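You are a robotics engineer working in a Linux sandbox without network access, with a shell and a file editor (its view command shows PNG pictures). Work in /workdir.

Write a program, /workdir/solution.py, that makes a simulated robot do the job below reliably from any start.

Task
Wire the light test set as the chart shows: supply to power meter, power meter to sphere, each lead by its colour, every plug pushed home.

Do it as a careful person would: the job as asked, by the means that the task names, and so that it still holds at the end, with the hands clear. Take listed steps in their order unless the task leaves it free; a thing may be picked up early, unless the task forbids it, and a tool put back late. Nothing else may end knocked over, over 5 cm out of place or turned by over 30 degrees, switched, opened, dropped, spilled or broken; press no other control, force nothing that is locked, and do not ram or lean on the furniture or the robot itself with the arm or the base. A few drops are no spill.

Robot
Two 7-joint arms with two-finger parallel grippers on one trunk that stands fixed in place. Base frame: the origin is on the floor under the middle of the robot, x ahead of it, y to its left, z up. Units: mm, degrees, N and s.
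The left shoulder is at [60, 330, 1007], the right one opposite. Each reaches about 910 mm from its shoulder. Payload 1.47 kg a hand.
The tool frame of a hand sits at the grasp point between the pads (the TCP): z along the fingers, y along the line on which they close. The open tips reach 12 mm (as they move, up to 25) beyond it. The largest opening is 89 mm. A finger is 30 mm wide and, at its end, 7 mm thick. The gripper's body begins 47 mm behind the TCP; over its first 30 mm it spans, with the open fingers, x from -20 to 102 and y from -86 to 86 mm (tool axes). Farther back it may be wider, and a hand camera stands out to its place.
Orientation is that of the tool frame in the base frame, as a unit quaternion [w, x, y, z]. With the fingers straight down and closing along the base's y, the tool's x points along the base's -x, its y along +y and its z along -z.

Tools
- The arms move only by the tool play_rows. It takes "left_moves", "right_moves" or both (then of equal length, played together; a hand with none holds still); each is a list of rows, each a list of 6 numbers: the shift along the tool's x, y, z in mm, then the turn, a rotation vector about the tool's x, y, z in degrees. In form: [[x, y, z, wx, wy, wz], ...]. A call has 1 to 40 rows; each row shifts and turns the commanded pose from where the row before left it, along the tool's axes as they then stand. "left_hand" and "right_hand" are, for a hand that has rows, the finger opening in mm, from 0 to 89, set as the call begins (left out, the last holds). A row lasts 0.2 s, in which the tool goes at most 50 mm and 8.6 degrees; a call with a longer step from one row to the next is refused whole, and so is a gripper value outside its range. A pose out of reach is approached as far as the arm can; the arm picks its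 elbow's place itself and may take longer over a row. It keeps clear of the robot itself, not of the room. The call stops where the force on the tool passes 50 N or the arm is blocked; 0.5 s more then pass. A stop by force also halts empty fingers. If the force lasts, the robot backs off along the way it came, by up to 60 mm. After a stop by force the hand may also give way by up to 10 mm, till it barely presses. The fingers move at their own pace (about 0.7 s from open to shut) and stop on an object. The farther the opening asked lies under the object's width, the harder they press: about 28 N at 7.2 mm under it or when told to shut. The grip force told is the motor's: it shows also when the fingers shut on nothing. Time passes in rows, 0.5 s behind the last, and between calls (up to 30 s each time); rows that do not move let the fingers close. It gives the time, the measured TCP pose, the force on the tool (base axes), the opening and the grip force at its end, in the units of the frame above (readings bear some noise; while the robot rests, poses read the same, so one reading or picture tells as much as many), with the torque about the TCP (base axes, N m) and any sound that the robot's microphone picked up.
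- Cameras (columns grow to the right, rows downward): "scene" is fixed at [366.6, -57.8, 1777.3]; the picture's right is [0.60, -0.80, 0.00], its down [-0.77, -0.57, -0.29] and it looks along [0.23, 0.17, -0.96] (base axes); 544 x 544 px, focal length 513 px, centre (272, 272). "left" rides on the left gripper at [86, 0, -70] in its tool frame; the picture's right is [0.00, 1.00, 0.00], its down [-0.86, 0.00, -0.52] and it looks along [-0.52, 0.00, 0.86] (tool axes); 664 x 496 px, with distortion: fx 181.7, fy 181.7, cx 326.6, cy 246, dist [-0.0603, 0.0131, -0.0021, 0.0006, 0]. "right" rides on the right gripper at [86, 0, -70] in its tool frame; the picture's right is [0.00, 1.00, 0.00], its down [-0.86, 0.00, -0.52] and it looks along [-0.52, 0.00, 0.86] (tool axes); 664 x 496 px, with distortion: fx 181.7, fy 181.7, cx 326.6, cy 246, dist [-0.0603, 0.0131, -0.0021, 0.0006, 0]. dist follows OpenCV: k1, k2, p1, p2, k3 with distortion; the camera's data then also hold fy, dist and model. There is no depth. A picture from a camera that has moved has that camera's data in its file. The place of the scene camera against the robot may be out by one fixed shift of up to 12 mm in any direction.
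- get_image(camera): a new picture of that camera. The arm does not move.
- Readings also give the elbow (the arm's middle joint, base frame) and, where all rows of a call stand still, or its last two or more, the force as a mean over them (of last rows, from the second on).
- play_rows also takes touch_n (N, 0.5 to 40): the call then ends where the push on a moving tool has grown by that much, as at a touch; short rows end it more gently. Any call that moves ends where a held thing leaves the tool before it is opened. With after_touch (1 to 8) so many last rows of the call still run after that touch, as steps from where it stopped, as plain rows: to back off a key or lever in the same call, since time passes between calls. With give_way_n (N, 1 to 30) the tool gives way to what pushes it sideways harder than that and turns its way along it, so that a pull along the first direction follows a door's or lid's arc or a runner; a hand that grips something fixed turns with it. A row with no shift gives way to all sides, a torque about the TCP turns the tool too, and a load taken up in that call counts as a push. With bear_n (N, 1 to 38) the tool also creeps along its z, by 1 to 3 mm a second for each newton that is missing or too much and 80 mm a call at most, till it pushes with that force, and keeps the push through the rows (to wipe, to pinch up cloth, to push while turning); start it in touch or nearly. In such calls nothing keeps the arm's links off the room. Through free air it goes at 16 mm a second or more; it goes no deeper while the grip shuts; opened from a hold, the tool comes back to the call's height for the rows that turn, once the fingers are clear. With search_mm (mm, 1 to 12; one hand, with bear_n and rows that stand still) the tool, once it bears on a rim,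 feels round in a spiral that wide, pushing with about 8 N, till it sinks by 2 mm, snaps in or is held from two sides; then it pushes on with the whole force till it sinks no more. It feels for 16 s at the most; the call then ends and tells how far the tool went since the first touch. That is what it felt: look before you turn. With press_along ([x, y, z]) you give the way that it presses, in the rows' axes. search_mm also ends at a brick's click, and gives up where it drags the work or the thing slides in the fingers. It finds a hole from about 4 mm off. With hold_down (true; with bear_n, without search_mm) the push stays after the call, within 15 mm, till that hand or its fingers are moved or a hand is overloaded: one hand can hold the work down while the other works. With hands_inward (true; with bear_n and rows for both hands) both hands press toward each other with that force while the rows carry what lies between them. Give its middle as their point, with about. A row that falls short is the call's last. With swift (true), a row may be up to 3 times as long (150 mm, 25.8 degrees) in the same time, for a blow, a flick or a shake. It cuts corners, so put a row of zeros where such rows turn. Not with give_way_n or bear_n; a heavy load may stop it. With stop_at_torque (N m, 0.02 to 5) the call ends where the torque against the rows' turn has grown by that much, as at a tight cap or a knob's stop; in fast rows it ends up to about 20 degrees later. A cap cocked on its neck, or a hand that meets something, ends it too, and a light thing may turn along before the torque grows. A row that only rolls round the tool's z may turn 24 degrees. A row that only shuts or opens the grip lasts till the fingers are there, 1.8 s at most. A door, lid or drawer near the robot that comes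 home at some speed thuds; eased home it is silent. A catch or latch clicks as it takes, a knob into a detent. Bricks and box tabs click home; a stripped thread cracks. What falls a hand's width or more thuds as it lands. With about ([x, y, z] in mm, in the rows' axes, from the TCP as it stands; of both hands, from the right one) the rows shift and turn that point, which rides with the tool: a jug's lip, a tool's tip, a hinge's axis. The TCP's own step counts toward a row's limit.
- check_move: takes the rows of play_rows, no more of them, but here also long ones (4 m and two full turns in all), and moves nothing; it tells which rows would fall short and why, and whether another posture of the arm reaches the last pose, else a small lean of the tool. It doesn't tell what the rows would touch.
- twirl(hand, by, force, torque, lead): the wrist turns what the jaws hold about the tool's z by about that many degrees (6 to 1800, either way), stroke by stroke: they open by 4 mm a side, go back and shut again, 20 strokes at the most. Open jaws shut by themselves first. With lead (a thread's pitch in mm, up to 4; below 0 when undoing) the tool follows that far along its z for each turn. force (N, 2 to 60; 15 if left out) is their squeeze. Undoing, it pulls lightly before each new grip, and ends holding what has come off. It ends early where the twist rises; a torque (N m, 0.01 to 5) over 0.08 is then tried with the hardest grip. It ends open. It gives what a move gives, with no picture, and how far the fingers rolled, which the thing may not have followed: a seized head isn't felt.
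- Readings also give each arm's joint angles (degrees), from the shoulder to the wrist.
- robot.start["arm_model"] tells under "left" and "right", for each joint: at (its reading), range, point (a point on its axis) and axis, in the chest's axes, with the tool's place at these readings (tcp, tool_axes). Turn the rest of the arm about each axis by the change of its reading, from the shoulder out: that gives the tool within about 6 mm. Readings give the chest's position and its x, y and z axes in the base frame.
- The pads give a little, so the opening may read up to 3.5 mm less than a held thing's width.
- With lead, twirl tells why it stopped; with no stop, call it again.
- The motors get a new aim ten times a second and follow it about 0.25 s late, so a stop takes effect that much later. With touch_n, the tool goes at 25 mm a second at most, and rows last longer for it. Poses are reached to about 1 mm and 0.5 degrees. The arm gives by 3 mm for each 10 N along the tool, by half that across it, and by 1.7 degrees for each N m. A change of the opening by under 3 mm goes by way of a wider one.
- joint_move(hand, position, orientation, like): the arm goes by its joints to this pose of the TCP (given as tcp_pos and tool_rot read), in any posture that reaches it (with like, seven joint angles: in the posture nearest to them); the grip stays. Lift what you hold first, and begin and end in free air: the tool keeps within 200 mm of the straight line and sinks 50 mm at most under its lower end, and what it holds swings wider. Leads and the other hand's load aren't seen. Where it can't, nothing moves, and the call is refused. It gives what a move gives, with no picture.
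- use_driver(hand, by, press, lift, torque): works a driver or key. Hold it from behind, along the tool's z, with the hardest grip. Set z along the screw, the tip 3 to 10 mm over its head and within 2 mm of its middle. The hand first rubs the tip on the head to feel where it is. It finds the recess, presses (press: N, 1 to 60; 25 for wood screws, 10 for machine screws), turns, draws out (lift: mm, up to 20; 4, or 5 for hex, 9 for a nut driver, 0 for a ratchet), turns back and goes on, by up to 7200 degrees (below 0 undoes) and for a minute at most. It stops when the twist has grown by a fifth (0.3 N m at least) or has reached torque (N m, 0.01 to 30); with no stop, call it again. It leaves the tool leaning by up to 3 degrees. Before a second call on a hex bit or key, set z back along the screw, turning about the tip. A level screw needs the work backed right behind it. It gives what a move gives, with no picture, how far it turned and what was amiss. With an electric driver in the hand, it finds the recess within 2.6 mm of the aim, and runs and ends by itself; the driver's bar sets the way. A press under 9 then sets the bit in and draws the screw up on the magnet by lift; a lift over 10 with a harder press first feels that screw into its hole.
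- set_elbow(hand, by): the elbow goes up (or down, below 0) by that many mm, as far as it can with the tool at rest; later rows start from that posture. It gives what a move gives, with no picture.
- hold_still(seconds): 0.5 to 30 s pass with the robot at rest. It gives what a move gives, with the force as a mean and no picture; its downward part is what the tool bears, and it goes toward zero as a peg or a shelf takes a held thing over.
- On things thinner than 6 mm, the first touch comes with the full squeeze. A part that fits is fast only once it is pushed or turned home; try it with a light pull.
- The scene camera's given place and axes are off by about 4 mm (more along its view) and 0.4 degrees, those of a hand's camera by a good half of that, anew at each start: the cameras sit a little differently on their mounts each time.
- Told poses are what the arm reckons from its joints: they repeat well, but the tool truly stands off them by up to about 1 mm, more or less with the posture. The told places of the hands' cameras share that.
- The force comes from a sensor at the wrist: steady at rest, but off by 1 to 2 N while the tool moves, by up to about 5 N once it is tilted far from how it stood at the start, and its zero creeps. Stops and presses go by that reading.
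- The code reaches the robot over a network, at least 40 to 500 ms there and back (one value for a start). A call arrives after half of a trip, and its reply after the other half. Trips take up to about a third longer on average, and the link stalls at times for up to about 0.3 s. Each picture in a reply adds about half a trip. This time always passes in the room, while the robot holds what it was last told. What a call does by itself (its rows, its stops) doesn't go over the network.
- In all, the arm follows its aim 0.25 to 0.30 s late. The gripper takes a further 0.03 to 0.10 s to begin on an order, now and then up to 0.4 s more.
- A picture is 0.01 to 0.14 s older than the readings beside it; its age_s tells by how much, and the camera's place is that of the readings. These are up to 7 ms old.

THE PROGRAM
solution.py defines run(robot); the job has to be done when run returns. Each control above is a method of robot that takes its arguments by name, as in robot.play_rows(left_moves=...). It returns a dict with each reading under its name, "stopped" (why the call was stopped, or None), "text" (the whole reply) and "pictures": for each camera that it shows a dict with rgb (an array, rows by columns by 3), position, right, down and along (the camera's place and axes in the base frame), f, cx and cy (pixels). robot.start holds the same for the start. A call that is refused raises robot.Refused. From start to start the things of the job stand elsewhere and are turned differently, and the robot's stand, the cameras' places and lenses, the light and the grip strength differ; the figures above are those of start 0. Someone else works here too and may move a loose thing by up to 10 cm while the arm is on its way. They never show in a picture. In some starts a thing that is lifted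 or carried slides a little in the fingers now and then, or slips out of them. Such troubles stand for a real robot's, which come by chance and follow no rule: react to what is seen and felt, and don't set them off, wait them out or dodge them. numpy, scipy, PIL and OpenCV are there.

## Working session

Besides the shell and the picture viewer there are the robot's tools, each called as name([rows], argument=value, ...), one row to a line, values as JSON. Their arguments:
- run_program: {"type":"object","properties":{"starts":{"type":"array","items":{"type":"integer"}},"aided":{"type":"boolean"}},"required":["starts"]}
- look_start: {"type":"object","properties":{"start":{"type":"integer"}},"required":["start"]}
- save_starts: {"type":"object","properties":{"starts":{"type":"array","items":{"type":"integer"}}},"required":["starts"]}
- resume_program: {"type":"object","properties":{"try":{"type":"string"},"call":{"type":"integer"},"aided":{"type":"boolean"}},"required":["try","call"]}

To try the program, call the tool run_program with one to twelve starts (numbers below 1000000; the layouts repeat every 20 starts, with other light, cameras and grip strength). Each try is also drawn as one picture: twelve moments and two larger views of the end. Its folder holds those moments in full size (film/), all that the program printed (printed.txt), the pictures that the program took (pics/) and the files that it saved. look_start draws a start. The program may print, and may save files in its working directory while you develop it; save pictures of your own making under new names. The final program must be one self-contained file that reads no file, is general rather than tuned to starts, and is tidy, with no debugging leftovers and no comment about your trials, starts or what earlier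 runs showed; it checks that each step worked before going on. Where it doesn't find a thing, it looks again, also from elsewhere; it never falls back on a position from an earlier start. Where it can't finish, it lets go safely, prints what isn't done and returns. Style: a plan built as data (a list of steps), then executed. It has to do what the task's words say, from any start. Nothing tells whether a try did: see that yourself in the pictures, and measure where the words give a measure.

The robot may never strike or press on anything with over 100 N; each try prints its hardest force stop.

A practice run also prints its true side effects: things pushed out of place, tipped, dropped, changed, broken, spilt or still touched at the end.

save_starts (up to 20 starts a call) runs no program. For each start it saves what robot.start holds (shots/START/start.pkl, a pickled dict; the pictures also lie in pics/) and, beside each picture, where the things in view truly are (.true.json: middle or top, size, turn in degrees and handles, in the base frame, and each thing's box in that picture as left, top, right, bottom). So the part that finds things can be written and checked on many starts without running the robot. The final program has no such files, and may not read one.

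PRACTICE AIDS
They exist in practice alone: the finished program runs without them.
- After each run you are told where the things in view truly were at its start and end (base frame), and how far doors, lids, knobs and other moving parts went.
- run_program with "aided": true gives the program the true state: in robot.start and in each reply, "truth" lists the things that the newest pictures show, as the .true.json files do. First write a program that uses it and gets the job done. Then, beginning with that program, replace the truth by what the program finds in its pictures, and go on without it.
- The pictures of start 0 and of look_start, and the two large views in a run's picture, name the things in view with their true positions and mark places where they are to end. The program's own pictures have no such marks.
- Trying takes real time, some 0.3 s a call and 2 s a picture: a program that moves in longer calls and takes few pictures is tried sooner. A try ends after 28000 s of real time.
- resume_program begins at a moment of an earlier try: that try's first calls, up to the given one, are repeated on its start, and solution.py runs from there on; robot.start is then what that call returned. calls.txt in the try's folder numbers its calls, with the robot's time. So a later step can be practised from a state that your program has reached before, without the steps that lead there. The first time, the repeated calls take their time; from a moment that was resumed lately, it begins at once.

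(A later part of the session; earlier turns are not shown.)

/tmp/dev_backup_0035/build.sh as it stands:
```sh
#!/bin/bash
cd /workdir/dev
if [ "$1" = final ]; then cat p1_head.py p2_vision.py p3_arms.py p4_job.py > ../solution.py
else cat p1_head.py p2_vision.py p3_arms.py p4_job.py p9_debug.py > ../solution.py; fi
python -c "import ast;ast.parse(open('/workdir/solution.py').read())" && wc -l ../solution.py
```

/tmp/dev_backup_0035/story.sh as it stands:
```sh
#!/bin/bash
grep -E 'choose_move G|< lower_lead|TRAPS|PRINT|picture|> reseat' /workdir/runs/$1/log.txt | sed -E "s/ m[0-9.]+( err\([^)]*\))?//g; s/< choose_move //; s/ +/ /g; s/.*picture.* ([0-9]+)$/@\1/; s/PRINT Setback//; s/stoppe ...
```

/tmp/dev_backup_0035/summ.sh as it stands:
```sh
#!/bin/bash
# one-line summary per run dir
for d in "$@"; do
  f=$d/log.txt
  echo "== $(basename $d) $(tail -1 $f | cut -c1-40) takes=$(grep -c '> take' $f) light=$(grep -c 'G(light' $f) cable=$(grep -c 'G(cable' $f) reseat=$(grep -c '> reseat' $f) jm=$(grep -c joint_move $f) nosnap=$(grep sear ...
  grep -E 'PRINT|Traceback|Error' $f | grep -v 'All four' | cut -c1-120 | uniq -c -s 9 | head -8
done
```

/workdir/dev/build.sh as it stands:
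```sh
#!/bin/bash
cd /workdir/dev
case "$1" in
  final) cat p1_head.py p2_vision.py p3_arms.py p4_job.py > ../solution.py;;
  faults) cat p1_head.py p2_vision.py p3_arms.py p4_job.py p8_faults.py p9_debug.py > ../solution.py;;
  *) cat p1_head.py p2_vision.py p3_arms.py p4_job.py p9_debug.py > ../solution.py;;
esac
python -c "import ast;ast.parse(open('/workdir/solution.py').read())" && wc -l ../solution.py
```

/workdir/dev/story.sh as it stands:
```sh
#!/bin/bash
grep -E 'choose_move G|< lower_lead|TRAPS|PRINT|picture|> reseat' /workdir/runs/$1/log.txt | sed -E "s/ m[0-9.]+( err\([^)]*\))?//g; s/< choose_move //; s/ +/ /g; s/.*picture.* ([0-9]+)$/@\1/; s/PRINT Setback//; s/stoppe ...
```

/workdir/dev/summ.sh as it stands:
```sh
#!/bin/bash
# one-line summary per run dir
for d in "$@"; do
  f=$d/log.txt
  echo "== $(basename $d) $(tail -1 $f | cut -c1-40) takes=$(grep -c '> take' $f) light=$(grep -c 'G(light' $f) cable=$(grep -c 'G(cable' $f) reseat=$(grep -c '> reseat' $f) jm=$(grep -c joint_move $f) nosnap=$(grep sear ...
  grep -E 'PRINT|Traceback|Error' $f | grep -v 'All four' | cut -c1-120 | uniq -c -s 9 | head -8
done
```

run_program(starts=[500000,73421,918262,40483,260904,7785,654326,31247,822468,115589,389710,999991])

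```text
start 500000: the program ran to its end; ended at 534 s after 288 calls; force stops 0; side effects: none; picture: runs/023_start500000/film.png
truly, at the start (base frame, mm): red lead middle [397.0, 124.0, 739.0]; red plug middle [491.0, 204.0, 747.0], turned -73.0 degrees; red plug middle [519.0, 109.0, 747.0], turned -73.0 degrees; black lead middle [509.0, 59.0, 745.0]; black plug middle [600.0, 137.0, 747.0], turned -71.0 degrees; black plug middle [632.0, 42.0, 747.0], turned -71.0 degrees; yellow lead middle [502.0, -46.0, 742.0]; yellow plug middle [620.0, -8.0, 747.0], turned -96.0 degrees; yellow plug middle [610.0, -107.0, 747.0], turned -96.0 degrees; blue lead middle [445.0, -261.0, 742.0]; blue plug middle [554.0, -201.0, 747.0], turned -85.0 degrees; blue plug middle [563.0, -301.0, 747.0], turned -85.0 degrees
truly, at the end (base frame, mm): red lead middle [596.0, 189.0, 760.0]; red plug middle [702.0, 260.0, 780.0], turned -90.0 degrees; red plug middle [702.0, 95.0, 780.0], turned -90.0 degrees; black lead middle [595.0, 124.0, 760.0]; black plug middle [702.0, 200.0, 780.0], turned -90.0 degrees; black plug middle [702.0, 40.0, 780.0], turned -90.0 degrees; yellow lead middle [601.0, -149.0, 760.0]; yellow plug middle [702.0, -40.0, 780.0], turned -90.0 degrees; yellow plug middle [702.0, -260.0, 780.0], turned -90.0 degrees; blue lead middle [591.0, -144.0, 760.0]; blue plug middle [702.0, -95.0, 780.0], turned -90.0 degrees; blue plug middle [702.0, -200.0, 780.0], turned -90.0 degrees
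Setback: the fingers shut to 0.0 mm, which is not the width they went for.
Setback: the fingers shut to 0.0 mm, which is not the width they went for.
Setback: the fingers shut to 0.0 mm, which is not the width they went for.
All four leads are wired as the chart shows.

start 73421: the program ran to its end; ended at 464 s after 224 calls; force stops 0; side effects: none; picture: runs/023_start73421/film.png
truly, at the start (base frame, mm): red lead middle [449.0, 257.0, 742.0]; red plug middle [572.0, 277.0, 747.0], turned -105.0 degrees; red plug middle [546.0, 180.0, 747.0], turned -105.0 degrees; black lead middle [429.0, -39.0, 743.0]; black plug middle [556.0, -39.0, 747.0], turned -112.0 degrees; black plug middle [513.0, -128.0, 747.0], turned -114.0 degrees; yellow lead middle [482.0, -97.0, 742.0]; yellow plug middle [605.0, -112.0, 747.0], turned -121.0 degrees; yellow plug middle [554.0, -198.0, 747.0], turned -121.0 degrees; blue lead middle [449.0, -289.0, 742.0]; blue plug middle [565.0, -243.0, 747.0], turned -92.0 degrees; blue plug middle [561.0, -343.0, 747.0], turned -92.0 degrees
truly, at the end (base frame, mm): red lead middle [544.0, 126.0, 760.0]; red plug middle [652.0, 210.0, 780.0], turned -90.0 degrees; red plug middle [652.0, 45.0, 780.0], turned -90.0 degrees; black lead middle [543.0, 71.0, 761.0]; black plug middle [652.0, 150.0, 780.0], turned -90.0 degrees; black plug middle [652.0, -10.0, 780.0], turned -90.0 degrees; yellow lead middle [552.0, -199.0, 760.0]; yellow plug middle [652.0, -90.0, 780.0], turned -90.0 degrees; yellow plug middle [652.0, -310.0, 780.0], turned -90.0 degrees; blue lead middle [541.0, -190.0, 759.0]; blue plug middle [652.0, -145.0, 780.0], turned -90.0 degrees; blue plug middle [652.0, -250.0, 780.0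], turned -91.0 degrees
All four leads are wired as the chart shows.

start 918262: the program ran to its end; ended at 520 s after 280 calls; force stops 0; side effects: none; picture: runs/023_start918262/film.png
truly, at the start (base frame, mm): red lead middle [420.0, 31.0, 742.0]; red plug middle [544.0, 39.0, 747.0], turned -110.0 degrees; red plug middle [508.0, -58.0, 747.0], turned -108.0 degrees; black lead middle [480.0, -58.0, 743.0]; black plug middle [600.0, -28.0, 747.0], turned -100.0 degrees; black plug middle [584.0, -127.0, 747.0], turned -100.0 degrees; yellow lead middle [481.0, -184.0, 742.0]; yellow plug middle [605.0, -185.0, 747.0], turned -114.0 degrees; yellow plug middle [564.0, -277.0, 747.0], turned -114.0 degrees; blue lead middle [457.0, -462.0, 742.0]; blue plug middle [544.0, -373.0, 747.0], turned -68.0 degrees; blue plug middle [581.0, -466.0, 747.0], turned -68.0 degrees
truly, at the end (base frame, mm): red lead middle [544.0, 31.0, 760.0]; red plug middle [652.0, 110.0, 780.0], turned -90.0 degrees; red plug middle [652.0, -55.0, 780.0], turned -91.0 degrees; black lead middle [543.0, -31.0, 760.0]; black plug middle [652.0, 50.0, 780.0], turned -90.0 degrees; black plug middle [652.0, -110.0, 780.0], turned -90.0 degrees; yellow lead middle [552.0, -300.0, 759.0]; yellow plug middle [652.0, -190.0, 780.0], turned -90.0 degrees; yellow plug middle [652.0, -410.0, 780.0], turned -90.0 degrees; blue lead middle [541.0, -303.0, 760.0]; blue plug middle [652.0, -245.0, 780.0], turned -90.0 degrees; blue plug middle [652.0, -350.0, 780.0], turned -90.0 degrees
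All four leads are wired as the chart shows.

start 40483: the program ran to its end; ended at 475 s after 240 calls; force stops 0; side effects: none; picture: runs/023_start40483/film.png
truly, at the start (base frame, mm): red lead middle [470.0, 212.0, 742.0]; red plug middle [592.0, 240.0, 747.0], turned -101.0 degrees; red plug middle [573.0, 142.0, 747.0], turned -101.0 degrees; black lead middle [425.0, 37.0, 742.0]; black plug middle [532.0, 100.0, 747.0], turned -83.0 degrees; black plug middle [544.0, 1.0, 747.0], turned -83.0 degrees; yellow lead middle [462.0, -188.0, 742.0]; yellow plug middle [566.0, -119.0, 747.0], turned -80.0 degrees; yellow plug middle [583.0, -218.0, 747.0], turned -80.0 degrees; blue lead middle [448.0, -341.0, 742.0]; blue plug middle [560.0, -286.0, 747.0], turned -88.0 degrees; blue plug middle [564.0, -386.0, 747.0], turned -88.0 degrees
truly, at the end (base frame, mm): red lead middle [544.0, 127.0, 761.0]; red plug middle [652.0, 210.0, 780.0], turned -90.0 degrees; red plug middle [652.0, 45.0, 780.0], turned -90.0 degrees; black lead middle [544.0, 75.0, 760.0]; black plug middle [652.0, 150.0, 780.0], turned -90.0 degrees; black plug middle [652.0, -10.0, 780.0], turned -90.0 degrees; yellow lead middle [551.0, -199.0, 762.0]; yellow plug middle [652.0, -90.0, 780.0], turned -90.0 degrees; yellow plug middle [652.0, -310.0, 780.0], turned -90.0 degrees; blue lead middle [541.0, -201.0, 759.0]; blue plug middle [652.0, -145.0, 780.0], turned -90.0 degrees; blue plug middle [652.0, -250.0, 780.0], turned -90.0 degrees
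All four leads are wired as the chart shows.

start 260904: the program ran to its end; ended at 460 s after 212 calls; force stops 0; side effects: none; picture: runs/023_start260904/film.png
truly, at the start (base frame, mm): red lead middle [541.0, 271.0, 742.0]; red plug middle [648.0, 335.0, 747.0], turned -83.0 degrees; red plug middle [660.0, 236.0, 747.0], turned -83.0 degrees; black lead middle [507.0, 25.0, 742.0]; black plug middle [599.0, 109.0, 747.0], turned -71.0 degrees; black plug middle [631.0, 15.0, 747.0], turned -71.0 degrees; yellow lead middle [532.0, -130.0, 742.0]; yellow plug middle [626.0, -48.0, 747.0], turned -72.0 degrees; yellow plug middle [656.0, -144.0, 747.0], turned -72.0 degrees; blue lead middle [458.0, -292.0, 742.0]; blue plug middle [551.0, -210.0, 747.0], turned -73.0 degrees; blue plug middle [581.0, -305.0, 747.0], turned -73.0 degrees
truly, at the end (base frame, mm): red lead middle [594.0, 176.0, 761.0]; red plug middle [702.0, 260.0, 780.0], turned -90.0 degrees; red plug middle [702.0, 95.0, 780.0], turned -90.0 degrees; black lead middle [593.0, 119.0, 760.0]; black plug middle [702.0, 200.0, 780.0], turned -90.0 degrees; black plug middle [702.0, 40.0, 780.0], turned -90.0 degrees; yellow lead middle [601.0, -150.0, 762.0]; yellow plug middle [702.0, -40.0, 780.0], turned -90.0 degrees; yellow plug middle [702.0, -260.0, 780.0], turned -90.0 degrees; blue lead middle [591.0, -152.0, 759.0]; blue plug middle [702.0, -95.0, 780.0], turned -90.0 degrees; blue plug middle [702.0, -200.0, 780.0], turned -90.0 degrees
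All four leads are wired as the chart shows.

start 7785: the program ran to its end; ended at 516 s after 286 calls; force stops 0; side effects: none; picture: runs/023_start7785/film.png
truly, at the start (base frame, mm): red lead middle [401.0, 114.0, 742.0]; red plug middle [511.0, 172.0, 747.0], turned -86.0 degrees; red plug middle [518.0, 72.0, 747.0], turned -86.0 degrees; black lead middle [364.0, -49.0, 743.0]; black plug middle [470.0, 16.0, 747.0], turned -82.0 degrees; black plug middle [483.0, -84.0, 747.0], turned -82.0 degrees; yellow lead middle [397.0, -115.0, 742.0]; yellow plug middle [520.0, -133.0, 747.0], turned -122.0 degrees; yellow plug middle [467.0, -217.0, 747.0], turned -122.0 degrees; blue lead middle [405.0, -377.0, 742.0]; blue plug middle [514.0, -316.0, 747.0], turned -85.0 degrees; blue plug middle [523.0, -415.0, 747.0], turned -85.0 degrees
truly, at the end (base frame, mm): red lead middle [494.0, 79.0, 760.0]; red plug middle [602.0, 160.0, 780.0], turned -90.0 degrees; red plug middle [602.0, -5.0, 780.0], turned -90.0 degrees; black lead middle [493.0, 22.0, 760.0]; black plug middle [602.0, 100.0, 780.0], turned -90.0 degrees; black plug middle [602.0, -60.0, 780.0], turned -91.0 degrees; yellow lead middle [502.0, -251.0, 759.0]; yellow plug middle [602.0, -140.0, 780.0], turned -90.0 degrees; yellow plug middle [602.0, -360.0, 780.0], turned -90.0 degrees; blue lead middle [491.0, -258.0, 760.0]; blue plug middle [602.0, -195.0, 780.0], turned -90.0 degrees; blue plug middle [602.0, -300.0, 780.0], turned -90.0 degrees
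All four leads are wired as the chart shows.

start 654326: the program ran to its end; ended at 438 s after 209 calls; force stops 0; side effects: none; picture: runs/023_start654326/film.png
truly, at the start (base frame, mm): red lead middle [478.0, 78.0, 744.0]; red plug middle [554.0, 175.0, 747.0], turned -60.0 degrees; red plug middle [603.0, 90.0, 747.0], turned -67.0 degrees; black lead middle [518.0, 8.0, 742.0]; black plug middle [642.0, 19.0, 747.0], turned -108.0 degrees; black plug middle [608.0, -78.0, 747.0], turned -110.0 degrees; yellow lead middle [517.0, -173.0, 742.0]; yellow plug middle [630.0, -121.0, 747.0], turned -89.0 degrees; yellow plug middle [631.0, -220.0, 747.0], turned -89.0 degrees; blue lead middle [534.0, -395.0, 742.0]; blue plug middle [624.0, -309.0, 747.0], turned -70.0 degrees; blue plug middle [658.0, -403.0, 747.0], turned -70.0 degrees
truly, at the end (base frame, mm): red lead middle [594.0, 77.0, 760.0]; red plug middle [702.0, 160.0, 780.0], turned -90.0 degrees; red plug middle [702.0, -5.0, 780.0], turned -90.0 degrees; black lead middle [594.0, 27.0, 760.0]; black plug middle [702.0, 100.0, 780.0], turned -90.0 degrees; black plug middle [702.0, -60.0, 780.0], turned -91.0 degrees; yellow lead middle [601.0, -249.0, 760.0]; yellow plug middle [702.0, -140.0, 780.0], turned -90.0 degrees; yellow plug middle [702.0, -360.0, 780.0], turned -90.0 degrees; blue lead middle [591.0, -243.0, 759.0]; blue plug middle [702.0, -195.0, 780.0], turned -90.0 degrees; blue plug middle [702.0, -300.0, 780.0], turned -91.0 degrees
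All four leads are wired as the chart shows.

start 31247: the program ran to its end; ended at 536 s after 239 calls; force stops 0; side effects: none; picture: runs/023_start31247/film.png
truly, at the start (base frame, mm): red lead middle [399.0, 157.0, 742.0]; red plug middle [521.0, 182.0, 747.0], turned -102.0 degrees; red plug middle [500.0, 85.0, 747.0], turned -102.0 degrees; black lead middle [490.0, -127.0, 743.0]; black plug middle [607.0, -84.0, 747.0], turned -93.0 degrees; black plug middle [601.0, -184.0, 747.0], turned -94.0 degrees; yellow lead middle [438.0, -190.0, 743.0]; yellow plug middle [552.0, -134.0, 747.0], turned -86.0 degrees; yellow plug middle [550.0, -235.0, 747.0], turned -87.0 degrees; blue lead middle [410.0, -283.0, 743.0]; blue plug middle [529.0, -305.0, 747.0], turned -124.0 degrees; blue plug middle [480.0, -389.0, 747.0], turned -124.0 degrees
truly, at the end (base frame, mm): red lead middle [544.0, 75.0, 760.0]; red plug middle [652.0, 160.0, 780.0], turned -90.0 degrees; red plug middle [652.0, -5.0, 780.0], turned -90.0 degrees; black lead middle [543.0, 20.0, 760.0]; black plug middle [652.0, 100.0, 780.0], turned -90.0 degrees; black plug middle [652.0, -60.0, 780.0], turned -90.0 degrees; yellow lead middle [551.0, -250.0, 759.0]; yellow plug middle [652.0, -140.0, 780.0], turned -90.0 degrees; yellow plug middle [652.0, -360.0, 780.0], turned -90.0 degrees; blue lead middle [541.0, -244.0, 759.0]; blue plug middle [652.0, -195.0, 780.0], turned -90.0 degrees; blue plug middle [652.0, -300.0, 780.0], turned -90.0 degrees
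All four leads are wired as the chart shows.

start 822468: the program ran to its end; ended at 446 s after 213 calls; force stops 0; side effects: none; picture: runs/023_start822468/film.png
truly, at the start (base frame, mm): red lead middle [436.0, 287.0, 742.0]; red plug middle [550.0, 330.0, 747.0], turned -91.0 degrees; red plug middle [548.0, 232.0, 747.0], turned -98.0 degrees; black lead middle [417.0, 174.0, 742.0]; black plug middle [542.0, 182.0, 747.0], turned -103.0 degrees; black plug middle [507.0, 89.0, 747.0], turned -111.0 degrees; yellow lead middle [413.0, -61.0, 743.0]; yellow plug middle [509.0, 20.0, 747.0], turned -75.0 degrees; yellow plug middle [536.0, -77.0, 747.0], turned -73.0 degrees; blue lead middle [383.0, -149.0, 743.0]; blue plug middle [518.0, -162.0, 747.0], turned -108.0 degrees; blue plug middle [454.0, -231.0, 747.0], turned -112.0 degrees
truly, at the end (base frame, mm): red lead middle [494.0, 227.0, 760.0]; red plug middle [602.0, 310.0, 780.0], turned -90.0 degrees; red plug middle [602.0, 145.0, 780.0], turned -90.0 degrees; black lead middle [494.0, 167.0, 760.0]; black plug middle [602.0, 250.0, 780.0], turned -90.0 degrees; black plug middle [602.0, 90.0, 780.0], turned -90.0 degrees; yellow lead middle [500.0, -101.0, 763.0]; yellow plug middle [602.0, 10.0, 780.0], turned -90.0 degrees; yellow plug middle [602.0, -210.0, 780.0], turned -90.0 degrees; blue lead middle [495.0, -110.0, 762.0]; blue plug middle [602.0, -45.0, 780.0], turned -90.0 degrees; blue plug middle [602.0, -150.0, 780.0], turned -90.0 degrees
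All four leads are wired as the chart shows.

start 115589: the program ran to its end; ended at 454 s after 241 calls; force stops 0; side effects: none; picture: runs/023_start115589/film.png
truly, at the start (base frame, mm): red lead middle [310.0, 292.0, 742.0]; red plug middle [415.0, 360.0, 747.0], turned -81.0 degrees; red plug middle [431.0, 261.0, 747.0], turned -81.0 degrees; black lead middle [393.0, 84.0, 742.0]; black plug middle [498.0, 150.0, 747.0], turned -82.0 degrees; black plug middle [513.0, 51.0, 747.0], turned -82.0 degrees; yellow lead middle [382.0, -71.0, 742.0]; yellow plug middle [479.0, 7.0, 747.0], turned -75.0 degrees; yellow plug middle [505.0, -90.0, 747.0], turned -75.0 degrees; blue lead middle [283.0, -91.0, 743.0]; blue plug middle [404.0, -59.0, 747.0], turned -96.0 degrees; blue plug middle [388.0, -154.0, 747.0], turned -98.0 degrees
truly, at the end (base frame, mm): red lead middle [444.0, 225.0, 759.0]; red plug middle [552.0, 310.0, 780.0], turned -90.0 degrees; red plug middle [552.0, 145.0, 780.0], turned -90.0 degrees; black lead middle [443.0, 170.0, 761.0]; black plug middle [552.0, 250.0, 780.0], turned -90.0 degrees; black plug middle [552.0, 90.0, 780.0], turned -89.0 degrees; yellow lead middle [451.0, -99.0, 762.0]; yellow plug middle [552.0, 10.0, 780.0], turned -90.0 degrees; yellow plug middle [552.0, -210.0, 780.0], turned -90.0 degrees; blue lead middle [440.0, -100.0, 759.0]; blue plug middle [552.0, -45.0, 780.0], turned -90.0 degrees; blue plug middle [552.0, -150.0, 780.0], turned -90.0 degrees
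All four leads are wired as the chart shows.

start 389710: the program ran to its end; ended at 472 s after 234 calls; force stops 0; side effects: none; picture: runs/023_start389710/film.png
truly, at the start (base frame, mm): red lead middle [434.0, 130.0, 742.0]; red plug middle [544.0, 189.0, 747.0], turned -86.0 degrees; red plug middle [551.0, 90.0, 747.0], turned -86.0 degrees; black lead middle [381.0, -51.0, 742.0]; black plug middle [493.0, 2.0, 747.0], turned -88.0 degrees; black plug middle [496.0, -98.0, 747.0], turned -88.0 degrees; yellow lead middle [420.0, -230.0, 743.0]; yellow plug middle [513.0, -153.0, 747.0], turned -71.0 degrees; yellow plug middle [546.0, -247.0, 747.0], turned -71.0 degrees; blue lead middle [317.0, -212.0, 741.0]; blue plug middle [441.0, -202.0, 747.0], turned -109.0 degrees; blue plug middle [409.0, -296.0, 747.0], turned -109.0 degrees
truly, at the end (base frame, mm): red lead middle [494.0, 79.0, 759.0]; red plug middle [602.0, 160.0, 780.0], turned -90.0 degrees; red plug middle [602.0, -5.0, 780.0], turned -90.0 degrees; black lead middle [493.0, 22.0, 760.0]; black plug middle [602.0, 100.0, 780.0], turned -90.0 degrees; black plug middle [602.0, -60.0, 780.0], turned -90.0 degrees; yellow lead middle [502.0, -246.0, 760.0]; yellow plug middle [602.0, -140.0, 780.0], turned -90.0 degrees; yellow plug middle [602.0, -360.0, 780.0], turned -90.0 degrees; blue lead middle [492.0, -262.0, 759.0]; blue plug middle [601.0, -195.0, 780.0], turned -90.0 degrees; blue plug middle [602.0, -300.0, 780.0], turned -90.0 degrees
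All four leads are wired as the chart shows.

start 999991: the program ran to its end; ended at 912 s after 456 calls; force stops 1, the hardest at 64 N; side effects: none; picture: runs/023_start999991/film.png
truly, at the start (base frame, mm): red lead middle [494.0, 279.0, 742.0]; red plug middle [612.0, 318.0, 747.0], turned -96.0 degrees; red plug middle [602.0, 219.0, 747.0], turned -96.0 degrees; black lead middle [534.0, 38.0, 742.0]; black plug middle [606.0, 139.0, 747.0], turned -59.0 degrees; black plug middle [657.0, 53.0, 747.0], turned -59.0 degrees; yellow lead middle [496.0, -89.0, 742.0]; yellow plug middle [615.0, -53.0, 747.0], turned -97.0 degrees; yellow plug middle [603.0, -152.0, 747.0], turned -97.0 degrees; blue lead middle [530.0, -248.0, 742.0]; blue plug middle [652.0, -224.0, 747.0], turned -103.0 degrees; blue plug middle [630.0, -321.0, 747.0], turned -103.0 degrees
truly, at the end (base frame, mm): red lead middle [594.0, 178.0, 759.0]; red plug middle [702.0, 260.0, 780.0], turned -91.0 degrees; red plug middle [702.0, 95.0, 780.0], turned -90.0 degrees; black lead middle [594.0, 117.0, 759.0]; black plug middle [702.0, 200.0, 780.0], turned -90.0 degrees; black plug middle [702.0, 40.0, 780.0], turned -90.0 degrees; yellow lead middle [602.0, -142.0, 760.0]; yellow plug middle [702.0, -40.0, 780.0], turned -90.0 degrees; yellow plug middle [702.0, -260.0, 780.0], turned -90.0 degrees; blue lead middle [620.0, -96.0, 773.0]; blue plug middle [702.0, -95.0, 780.0], turned -91.0 degrees; blue plug middle [702.0, -200.0, 780.0], turned -91.0 degrees
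Setback: the fingers did not come down on the bench.
Setback: the left arm was stopped: stopped in row 6 (left hand): the force on the tool changed by as much as was asked; the commanded pose now lies on the row's line, as far along as the tool got.
All four leads are wired as the chart shows.
```

View /workdir/runs/023_start999991/film.png

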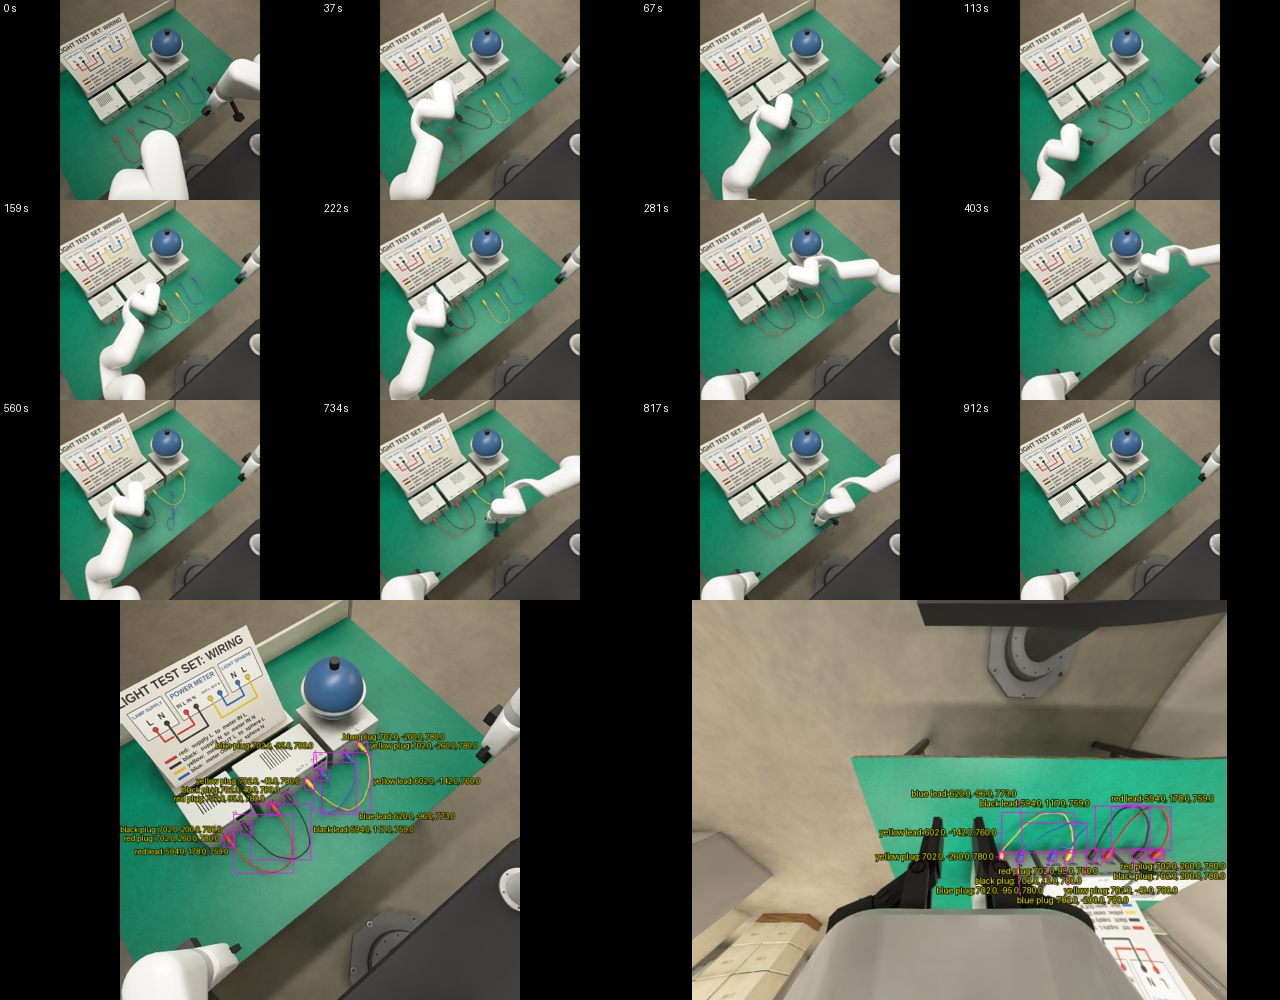

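```bash
cd /workdir/dev && ./build.sh; ls ../runs/023_start999991/pics | head -20 | tr '\n' ' '
```

```text
1429 ../solution.py
000_left.json 000_left.png 000_right.json 000_right.png 000_scene.json 000_scene.png 006_left.json 006_left.png 013_right.json 013_right.png 015_right.json 015_right.png 020_left.json 020_left.png 027_left.json 027_left.png 031_left.json 031_left.png 035_left.json 035_left.png 
```

run_program(starts=[500000,999991,389710], aided=true)

```text
start 500000: the program ran to its end; ended at 454 s after 245 calls; force stops 0; side effects: none; picture: runs/024_start500000/film.png
truly, at the start (base frame, mm): red lead middle [397.0, 124.0, 739.0]; red plug middle [491.0, 204.0, 747.0], turned -73.0 degrees; red plug middle [519.0, 109.0, 747.0], turned -73.0 degrees; black lead middle [509.0, 59.0, 745.0]; black plug middle [600.0, 137.0, 747.0], turned -71.0 degrees; black plug middle [632.0, 42.0, 747.0], turned -71.0 degrees; yellow lead middle [502.0, -46.0, 742.0]; yellow plug middle [620.0, -8.0, 747.0], turned -96.0 degrees; yellow plug middle [610.0, -107.0, 747.0], turned -96.0 degrees; blue lead middle [445.0, -261.0, 742.0]; blue plug middle [554.0, -201.0, 747.0], turned -85.0 degrees; blue plug middle [563.0, -301.0, 747.0], turned -85.0 degrees
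truly, at the end (base frame, mm): red lead middle [594.0, 180.0, 759.0]; red plug middle [702.0, 260.0, 780.0], turned -90.0 degrees; red plug middle [702.0, 95.0, 780.0], turned -89.0 degrees; black lead middle [595.0, 122.0, 761.0]; black plug middle [702.0, 200.0, 780.0], turned -90.0 degrees; black plug middle [702.0, 40.0, 780.0], turned -90.0 degrees; yellow lead middle [602.0, -150.0, 759.0]; yellow plug middle [702.0, -40.0, 780.0], turned -90.0 degrees; yellow plug middle [702.0, -260.0, 780.0], turned -89.0 degrees; blue lead middle [590.0, -144.0, 760.0]; blue plug middle [702.0, -95.0, 780.0], turned -90.0 degrees; blue plug middle [702.0, -200.0, 780.0], turned -90.0 degrees
All four leads are wired as the chart shows.

start 999991: the program ran to its end; ended at 1145 s after 586 calls; force stops 0; side effects: none; picture: runs/024_start999991/film.png
truly, at the start (base frame, mm): red lead middle [494.0, 279.0, 742.0]; red plug middle [612.0, 318.0, 747.0], turned -96.0 degrees; red plug middle [602.0, 219.0, 747.0], turned -96.0 degrees; black lead middle [534.0, 38.0, 742.0]; black plug middle [606.0, 139.0, 747.0], turned -59.0 degrees; black plug middle [657.0, 53.0, 747.0], turned -59.0 degrees; yellow lead middle [496.0, -89.0, 742.0]; yellow plug middle [615.0, -53.0, 747.0], turned -97.0 degrees; yellow plug middle [603.0, -152.0, 747.0], turned -97.0 degrees; blue lead middle [530.0, -248.0, 742.0]; blue plug middle [652.0, -224.0, 747.0], turned -103.0 degrees; blue plug middle [630.0, -321.0, 747.0], turned -103.0 degrees
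truly, at the end (base frame, mm): red lead middle [594.0, 178.0, 760.0]; red plug middle [702.0, 260.0, 780.0], turned -90.0 degrees; red plug middle [702.0, 95.0, 780.0], turned -90.0 degrees; black lead middle [594.0, 117.0, 760.0]; black plug middle [702.0, 200.0, 780.0], turned -90.0 degrees; black plug middle [702.0, 40.0, 780.0], turned -90.0 degrees; yellow lead middle [613.0, -159.0, 766.0]; yellow plug middle [702.0, -40.0, 780.0], turned -90.0 degrees; yellow plug middle [702.0, -260.0, 780.0], turned -90.0 degrees; blue lead middle [629.0, -144.0, 780.0]; blue plug middle [702.0, -95.0, 780.0], turned -90.0 degrees; blue plug middle [701.0, -200.0, 780.0], turned -90.0 degrees
All four leads are wired as the chart shows.

start 389710: the program ran to its end; ended at 444 s after 236 calls; force stops 0; side effects: none; picture: runs/024_start389710/film.png
truly, at the start (base frame, mm): red lead middle [434.0, 130.0, 742.0]; red plug middle [544.0, 189.0, 747.0], turned -86.0 degrees; red plug middle [551.0, 90.0, 747.0], turned -86.0 degrees; black lead middle [381.0, -51.0, 742.0]; black plug middle [493.0, 2.0, 747.0], turned -88.0 degrees; black plug middle [496.0, -98.0, 747.0], turned -88.0 degrees; yellow lead middle [420.0, -230.0, 743.0]; yellow plug middle [513.0, -153.0, 747.0], turned -71.0 degrees; yellow plug middle [546.0, -247.0, 747.0], turned -71.0 degrees; blue lead middle [317.0, -212.0, 741.0]; blue plug middle [441.0, -202.0, 747.0], turned -109.0 degrees; blue plug middle [409.0, -296.0, 747.0], turned -109.0 degrees
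truly, at the end (base frame, mm): red lead middle [494.0, 79.0, 760.0]; red plug middle [602.0, 160.0, 780.0], turned -90.0 degrees; red plug middle [602.0, -5.0, 780.0], turned -90.0 degrees; black lead middle [493.0, 22.0, 760.0]; black plug middle [602.0, 100.0, 780.0], turned -90.0 degrees; black plug middle [602.0, -60.0, 780.0], turned -90.0 degrees; yellow lead middle [502.0, -245.0, 760.0]; yellow plug middle [602.0, -140.0, 780.0], turned -90.0 degrees; yellow plug middle [602.0, -360.0, 780.0], turned -90.0 degrees; blue lead middle [490.0, -253.0, 760.0]; blue plug middle [602.0, -195.0, 780.0], turned -90.0 degrees; blue plug middle [602.0, -300.0, 780.0], turned -90.0 degrees
All four leads are wired as the chart shows.
```

```bash
cd /workdir/dev && ./summ.sh ../runs/024_*; grep -h "find_mount\|< find_panel" ../runs/024_start{999991,500000}/log.txt | cut -c1-150; ./story.sh 024_start999991 | tail -n +7 | cut -c1-170; echo; ./story.sh 024_start500000 | cut -c1-150
```

```text
== 024_start389710 [ 444.3] real seconds 450 takes=9 light=0 cable=1 reseat=0 jm=2 nosnap=0 falseshows=0
== 024_start500000 [ 454.4] real seconds 481 takes=9 light=1 cable=0 reseat=0 jm=2 nosnap=0 falseshows=0
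== 024_start999991 [1144.9] real seconds 1210 takes=23 light=4 cable=9 reseat=0 jm=4 nosnap=2 falseshows=0
      1 [ 458.1] PRINT Setback: the right arm was stopped: stopped in row 6 (right hand): the force on the tool changed by as mu
      3 [ 511.0] PRINT Setback: the fingers did not come down on the bench.
      1 [ 625.9] PRINT Setback: the right arm was stopped: stopped in row 5 (right hand): the force on the tool changed by as mu
      3 [ 671.5] PRINT Setback: the fingers did not come down on the bench.
      2 [ 885.7] PRINT Setback: the plug did not snap into meter OUT N.
      1 [1068.0] PRINT Setback: the fingers did not come down on the bench.
[   9.3] < find_mount_error [-2.1  1.7 -0.9]
[  21.7] < find_mount_error [-6.4 -2.9  3.2]
[  34.6] < find_panel Panel(first=array([712.9, 261.1, 780.1]), yaw=np.float64(0.02906184695876183))
[   8.5] < find_mount_error [ 1.  -3.9  1.9]
[  17.6] < find_mount_error [-1.7 -2.1  0.1]
[  28.5] < find_panel Panel(first=array([712.4, 260.1, 782.4]), yaw=np.float64(0.06398305980686399))
[ 300.1] G(firm o26 t10 a-5 c1.2 r0) cost 0 back 0 <yellow [ 598.4 -152.2 746.7] -7> to [ 631.2 -258.9 779.7] 0 @155 @166
[ 344.3] TRAPS meter OUT N 6 [ 576.4 -205.9 743.7] @169
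[ 346.8] G(firm o26 t10 a-5 c1.2 r0) cost 0 back 0 <blue [ 626.4 -319.9 746.7] -13> to [ 631.2 -198.9 779.7] 0 @177 @188 @191 @194 @197
[ 398.8] G(light o20 t4 a6 c4.8 r0) cost 140 back 0 <blue [ 647. -220.6 746.8] -22> to [ 608. -123.3 758.8] -0 @210 @213 @216 @219
[ 441.4] G(cable o17 t2 a0 c0.5 r0) cost 140 back 0 <blue [ 525.8 -115. 741.8] 34> to [ 452.7 -163.5 744.8] 34
[ 458.1] : the right arm was stopped:  @238 @241 @244 @247
[ 501.2] G(cable o17 t2 a0 c0.5 r-180) cost 178 back 0 <blue [ 506.8 -142.6 741.8] 116> to [ 544.9 -219.4 744.8] 116
[ 511.0] : the fingers did not come down on the bench. @263 @266 @269 @272
[ 537.2] G(cable o17 t2 a0 c0.5 r0) cost 140 back 0 <blue [ 535.1 -110.3 741.8] -11> to [451.2 -94.6 744.8] -11
[ 546.9] : the fingers did not come down on the bench. @282 @285 @288 @291
[ 568.9] G(cable o17 t2 a0 c0.5 r-180) cost 208 back 0 <blue [ 502.8 -128.9 741.8] 68> to [ 470.3 -207.6 744.8] 68
[ 581.5] : the fingers did not come down on the bench. @302 @305 @308 @312
[ 610.7] G(cable o17 t2 a0 c0.5 r0) cost 140 back 0 <blue [ 520.3 -112.1 741.8] 12> to [ 437.6 -130.3 744.8] 12
[ 625.9] : the right arm was stopped:  @331 @334 @337 @340
[ 662.0] G(cable o17 t2 a0 c0.5 r0) cost 148 back 0 <blue [ 532.5 -114. 741.8] -12> to [448.5 -96.5 744.8] -12
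[ 671.5] : the fingers did not come down on the bench. @350 @353 @356 @359
[ 692.9] G(cable o17 t2 a0 c0.5 r0) cost 256 back 0 <blue [ 502.2 -114.8 741.8] 42> to [ 439.7 -172. 744.8] 42
[ 703.6] : the fingers did not come down on the bench. @369 @372 @375 @378
[ 726.5] G(cable o17 t2 a0 c0.5 r0) cost 180 back 0 <blue [ 536.4 -104.2 741.8] -20> to [455.7 -74.4 744.8] -20
[ 736.3] : the fingers did not come down on the bench. @388 @391 @394 @397
[ 759.2] G(light o20 t14 a6 c4.8 r0) cost 596 back 0 <blue [ 600.3 -144.1 746.8] -10> to [ 608.7 -117. 758.8] -0 @410 @413 @416 @419
[ 797.9] G(light o26 t4 a6 c4.8 r0) cost 152 back 0 <blue [ 614.7 -117.4 746.8] -7> to [631.9 -91.7 758.8] -0 @432 @435
[ 833.5] G(firm o26 t10 a-5 c1.2 r0) cost 0 back 0 <blue [631.1 -96.2 746.8] -5> to [631.1 -93.9 779.8] 0 @443
[ 885.7] : the plug did not snap into meter OUT N. @460 @463 @466 @469 @472 @475 @478
[ 927.2] G(light o26 t4 a6 c4.8 r0) cost 200 back 0 <blue [639.3 -95.4 746.8] -0> to [556.2 -34.7 758.8] -0 @491 @494
[ 963.7] G(firm o26 t10 a-5 c1.2 r0) cost 0 back 0 <blue [557.9 -35.5 746.8] 20> to [631.1 -93.9 779.8] 0 @502
[1006.9] : the plug did not snap into meter OUT N. @519 @522 @525 @528 @531 @534 @537
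[1057.7] G(cable o17 t2 a0 c0.5 r-180) cost 162 back 0 <blue [ 598.1 -153.9 742.1] 91> to [ 599. -236.4 745.1] 91
[1068.0] : the fingers did not come down on the bench. @552 @555 @558 @561
[1090.7] G(firm o21 t10 a-5 c1.2 r0) cost 1 back 0 <blue [634.1 -91.9 747.1] -15> to [631.1 -93.9 780.1] 0 @569 @579 @584
[1144.9] PRINT All four leads are wired as the chart shows. 

@5 @10 @12 @16 @21 @25 @28 @31 @34
[ 43.2] G(light o26 t4 a-5 c4.8 r0) cost 80 back 0 <red [517.5 108. 749.4] 18> to [585.1 91.5 761.4] 0 @47 @50
[ 76.0] < lower_lead red @53
[ 78.2] G(firm o26 t10 a-5 c1.2 r0) cost 0 back 0 <black [630.4 41.1 749.4] 18> to [630.7 40. 782.4] 0 @61 @72 @75
[ 119.6] G(firm o26 t10 a-5 c1.2 r0) cost 0 back 0 <black [595. 136.1 748.2] 19> to [630.5 200. 781.2] 0 @83 @93 @96
[ 161.3] G(firm o26 t10 a-5 c1.2 r0) cost 0 back 0 <red [489.2 205. 748. ] 13> to [630.4 260. 781. ] 0 @104 @115 @118 @121 @124
[ 210.9] G(firm o21 t10 a-5 c1.2 r0) cost 1 back 0 <red [584.8 86.7 748. ] -19> to [630.6 95. 781. ] 0 @132 @142 @147 @151 @154
[ 261.0] G(firm o26 t10 a-5 c1.2 r0) cost 0 back 0 <yellow [618.4 -8.3 748. ] -6> to [630.8 -40. 781. ] 0 @162 @173 @176
[ 303.0] G(firm o26 t10 a-5 c1.2 r0) cost 0 back 0 <yellow [ 607.5 -109.9 748. ] -1> to [ 631. -260. 781.] 0 @184 @195 @198
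[ 354.3] G(firm o18 t10 a-5 c1.2 r0) cost 2 back 37 <blue [ 552.4 -202.4 747.8] 5> to [630.8 -95. 780.8] 0 @206 @216 @219
[ 400.1] G(firm o26 t10 a-5 c1.2 r0) cost 0 back 0 <blue [ 561.8 -303.7 747.8] -46> to [ 630.9 -200. 780.8] 0 @227 @238 @243
[ 454.4] PRINT All four leads are wired as the chart shows. 
```

```bash
cd /workdir/dev; ls; wc -l p*.py; md5sum final_candidate_1.py ../solution.py; ls ../runs | tail -30
```

```text
build.sh
cases.py
dv.py
ed.py
explib.py
final_candidate_1.py
geo.py
kin.py
m1.png
m2.png
m3.png
m4.png
mont.py
mv.py
p1_head.py
p2_vision.py
p3_arms.py
p4_job.py
p8_faults.py
p9_debug.py
stats.py
story.sh
summ.sh
t_black.py
t_c.py
t_chart.py
t_dark.py
t_dir.py
t_f.py
t_g.py
t_k.py
t_l.py
t_lab.py
t_room.py
t_room2.py
t_room3.py
t_room4.py
t_room5.py
t_tr.py
t_u.py
t_u2.py
t_u3.py
t_vision.py
z1.png
z2.png
   80 p1_head.py
  440 p2_vision.py
  188 p3_arms.py
  616 p4_job.py
   47 p8_faults.py
  105 p9_debug.py
 1476 total
49f872632eb09bf003b6ef08e5369d73  final_candidate_1.py
603f724c5ac8ce10d312d42062b59210  ../solution.py
018_start98
018_start99
019_start100
019_start101
019_start102
019_start104
019_start105
019_start107
019_start111
019_start116
019_start117
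019_start118
020_start105
021_start105
022_start105
023_start115589
023_start260904
023_start31247
023_start389710
023_start40483
023_start500000
023_start654326
023_start73421
023_start7785
023_start822468
023_start918262
023_start999991
024_start389710
024_start500000
024_start999991
```

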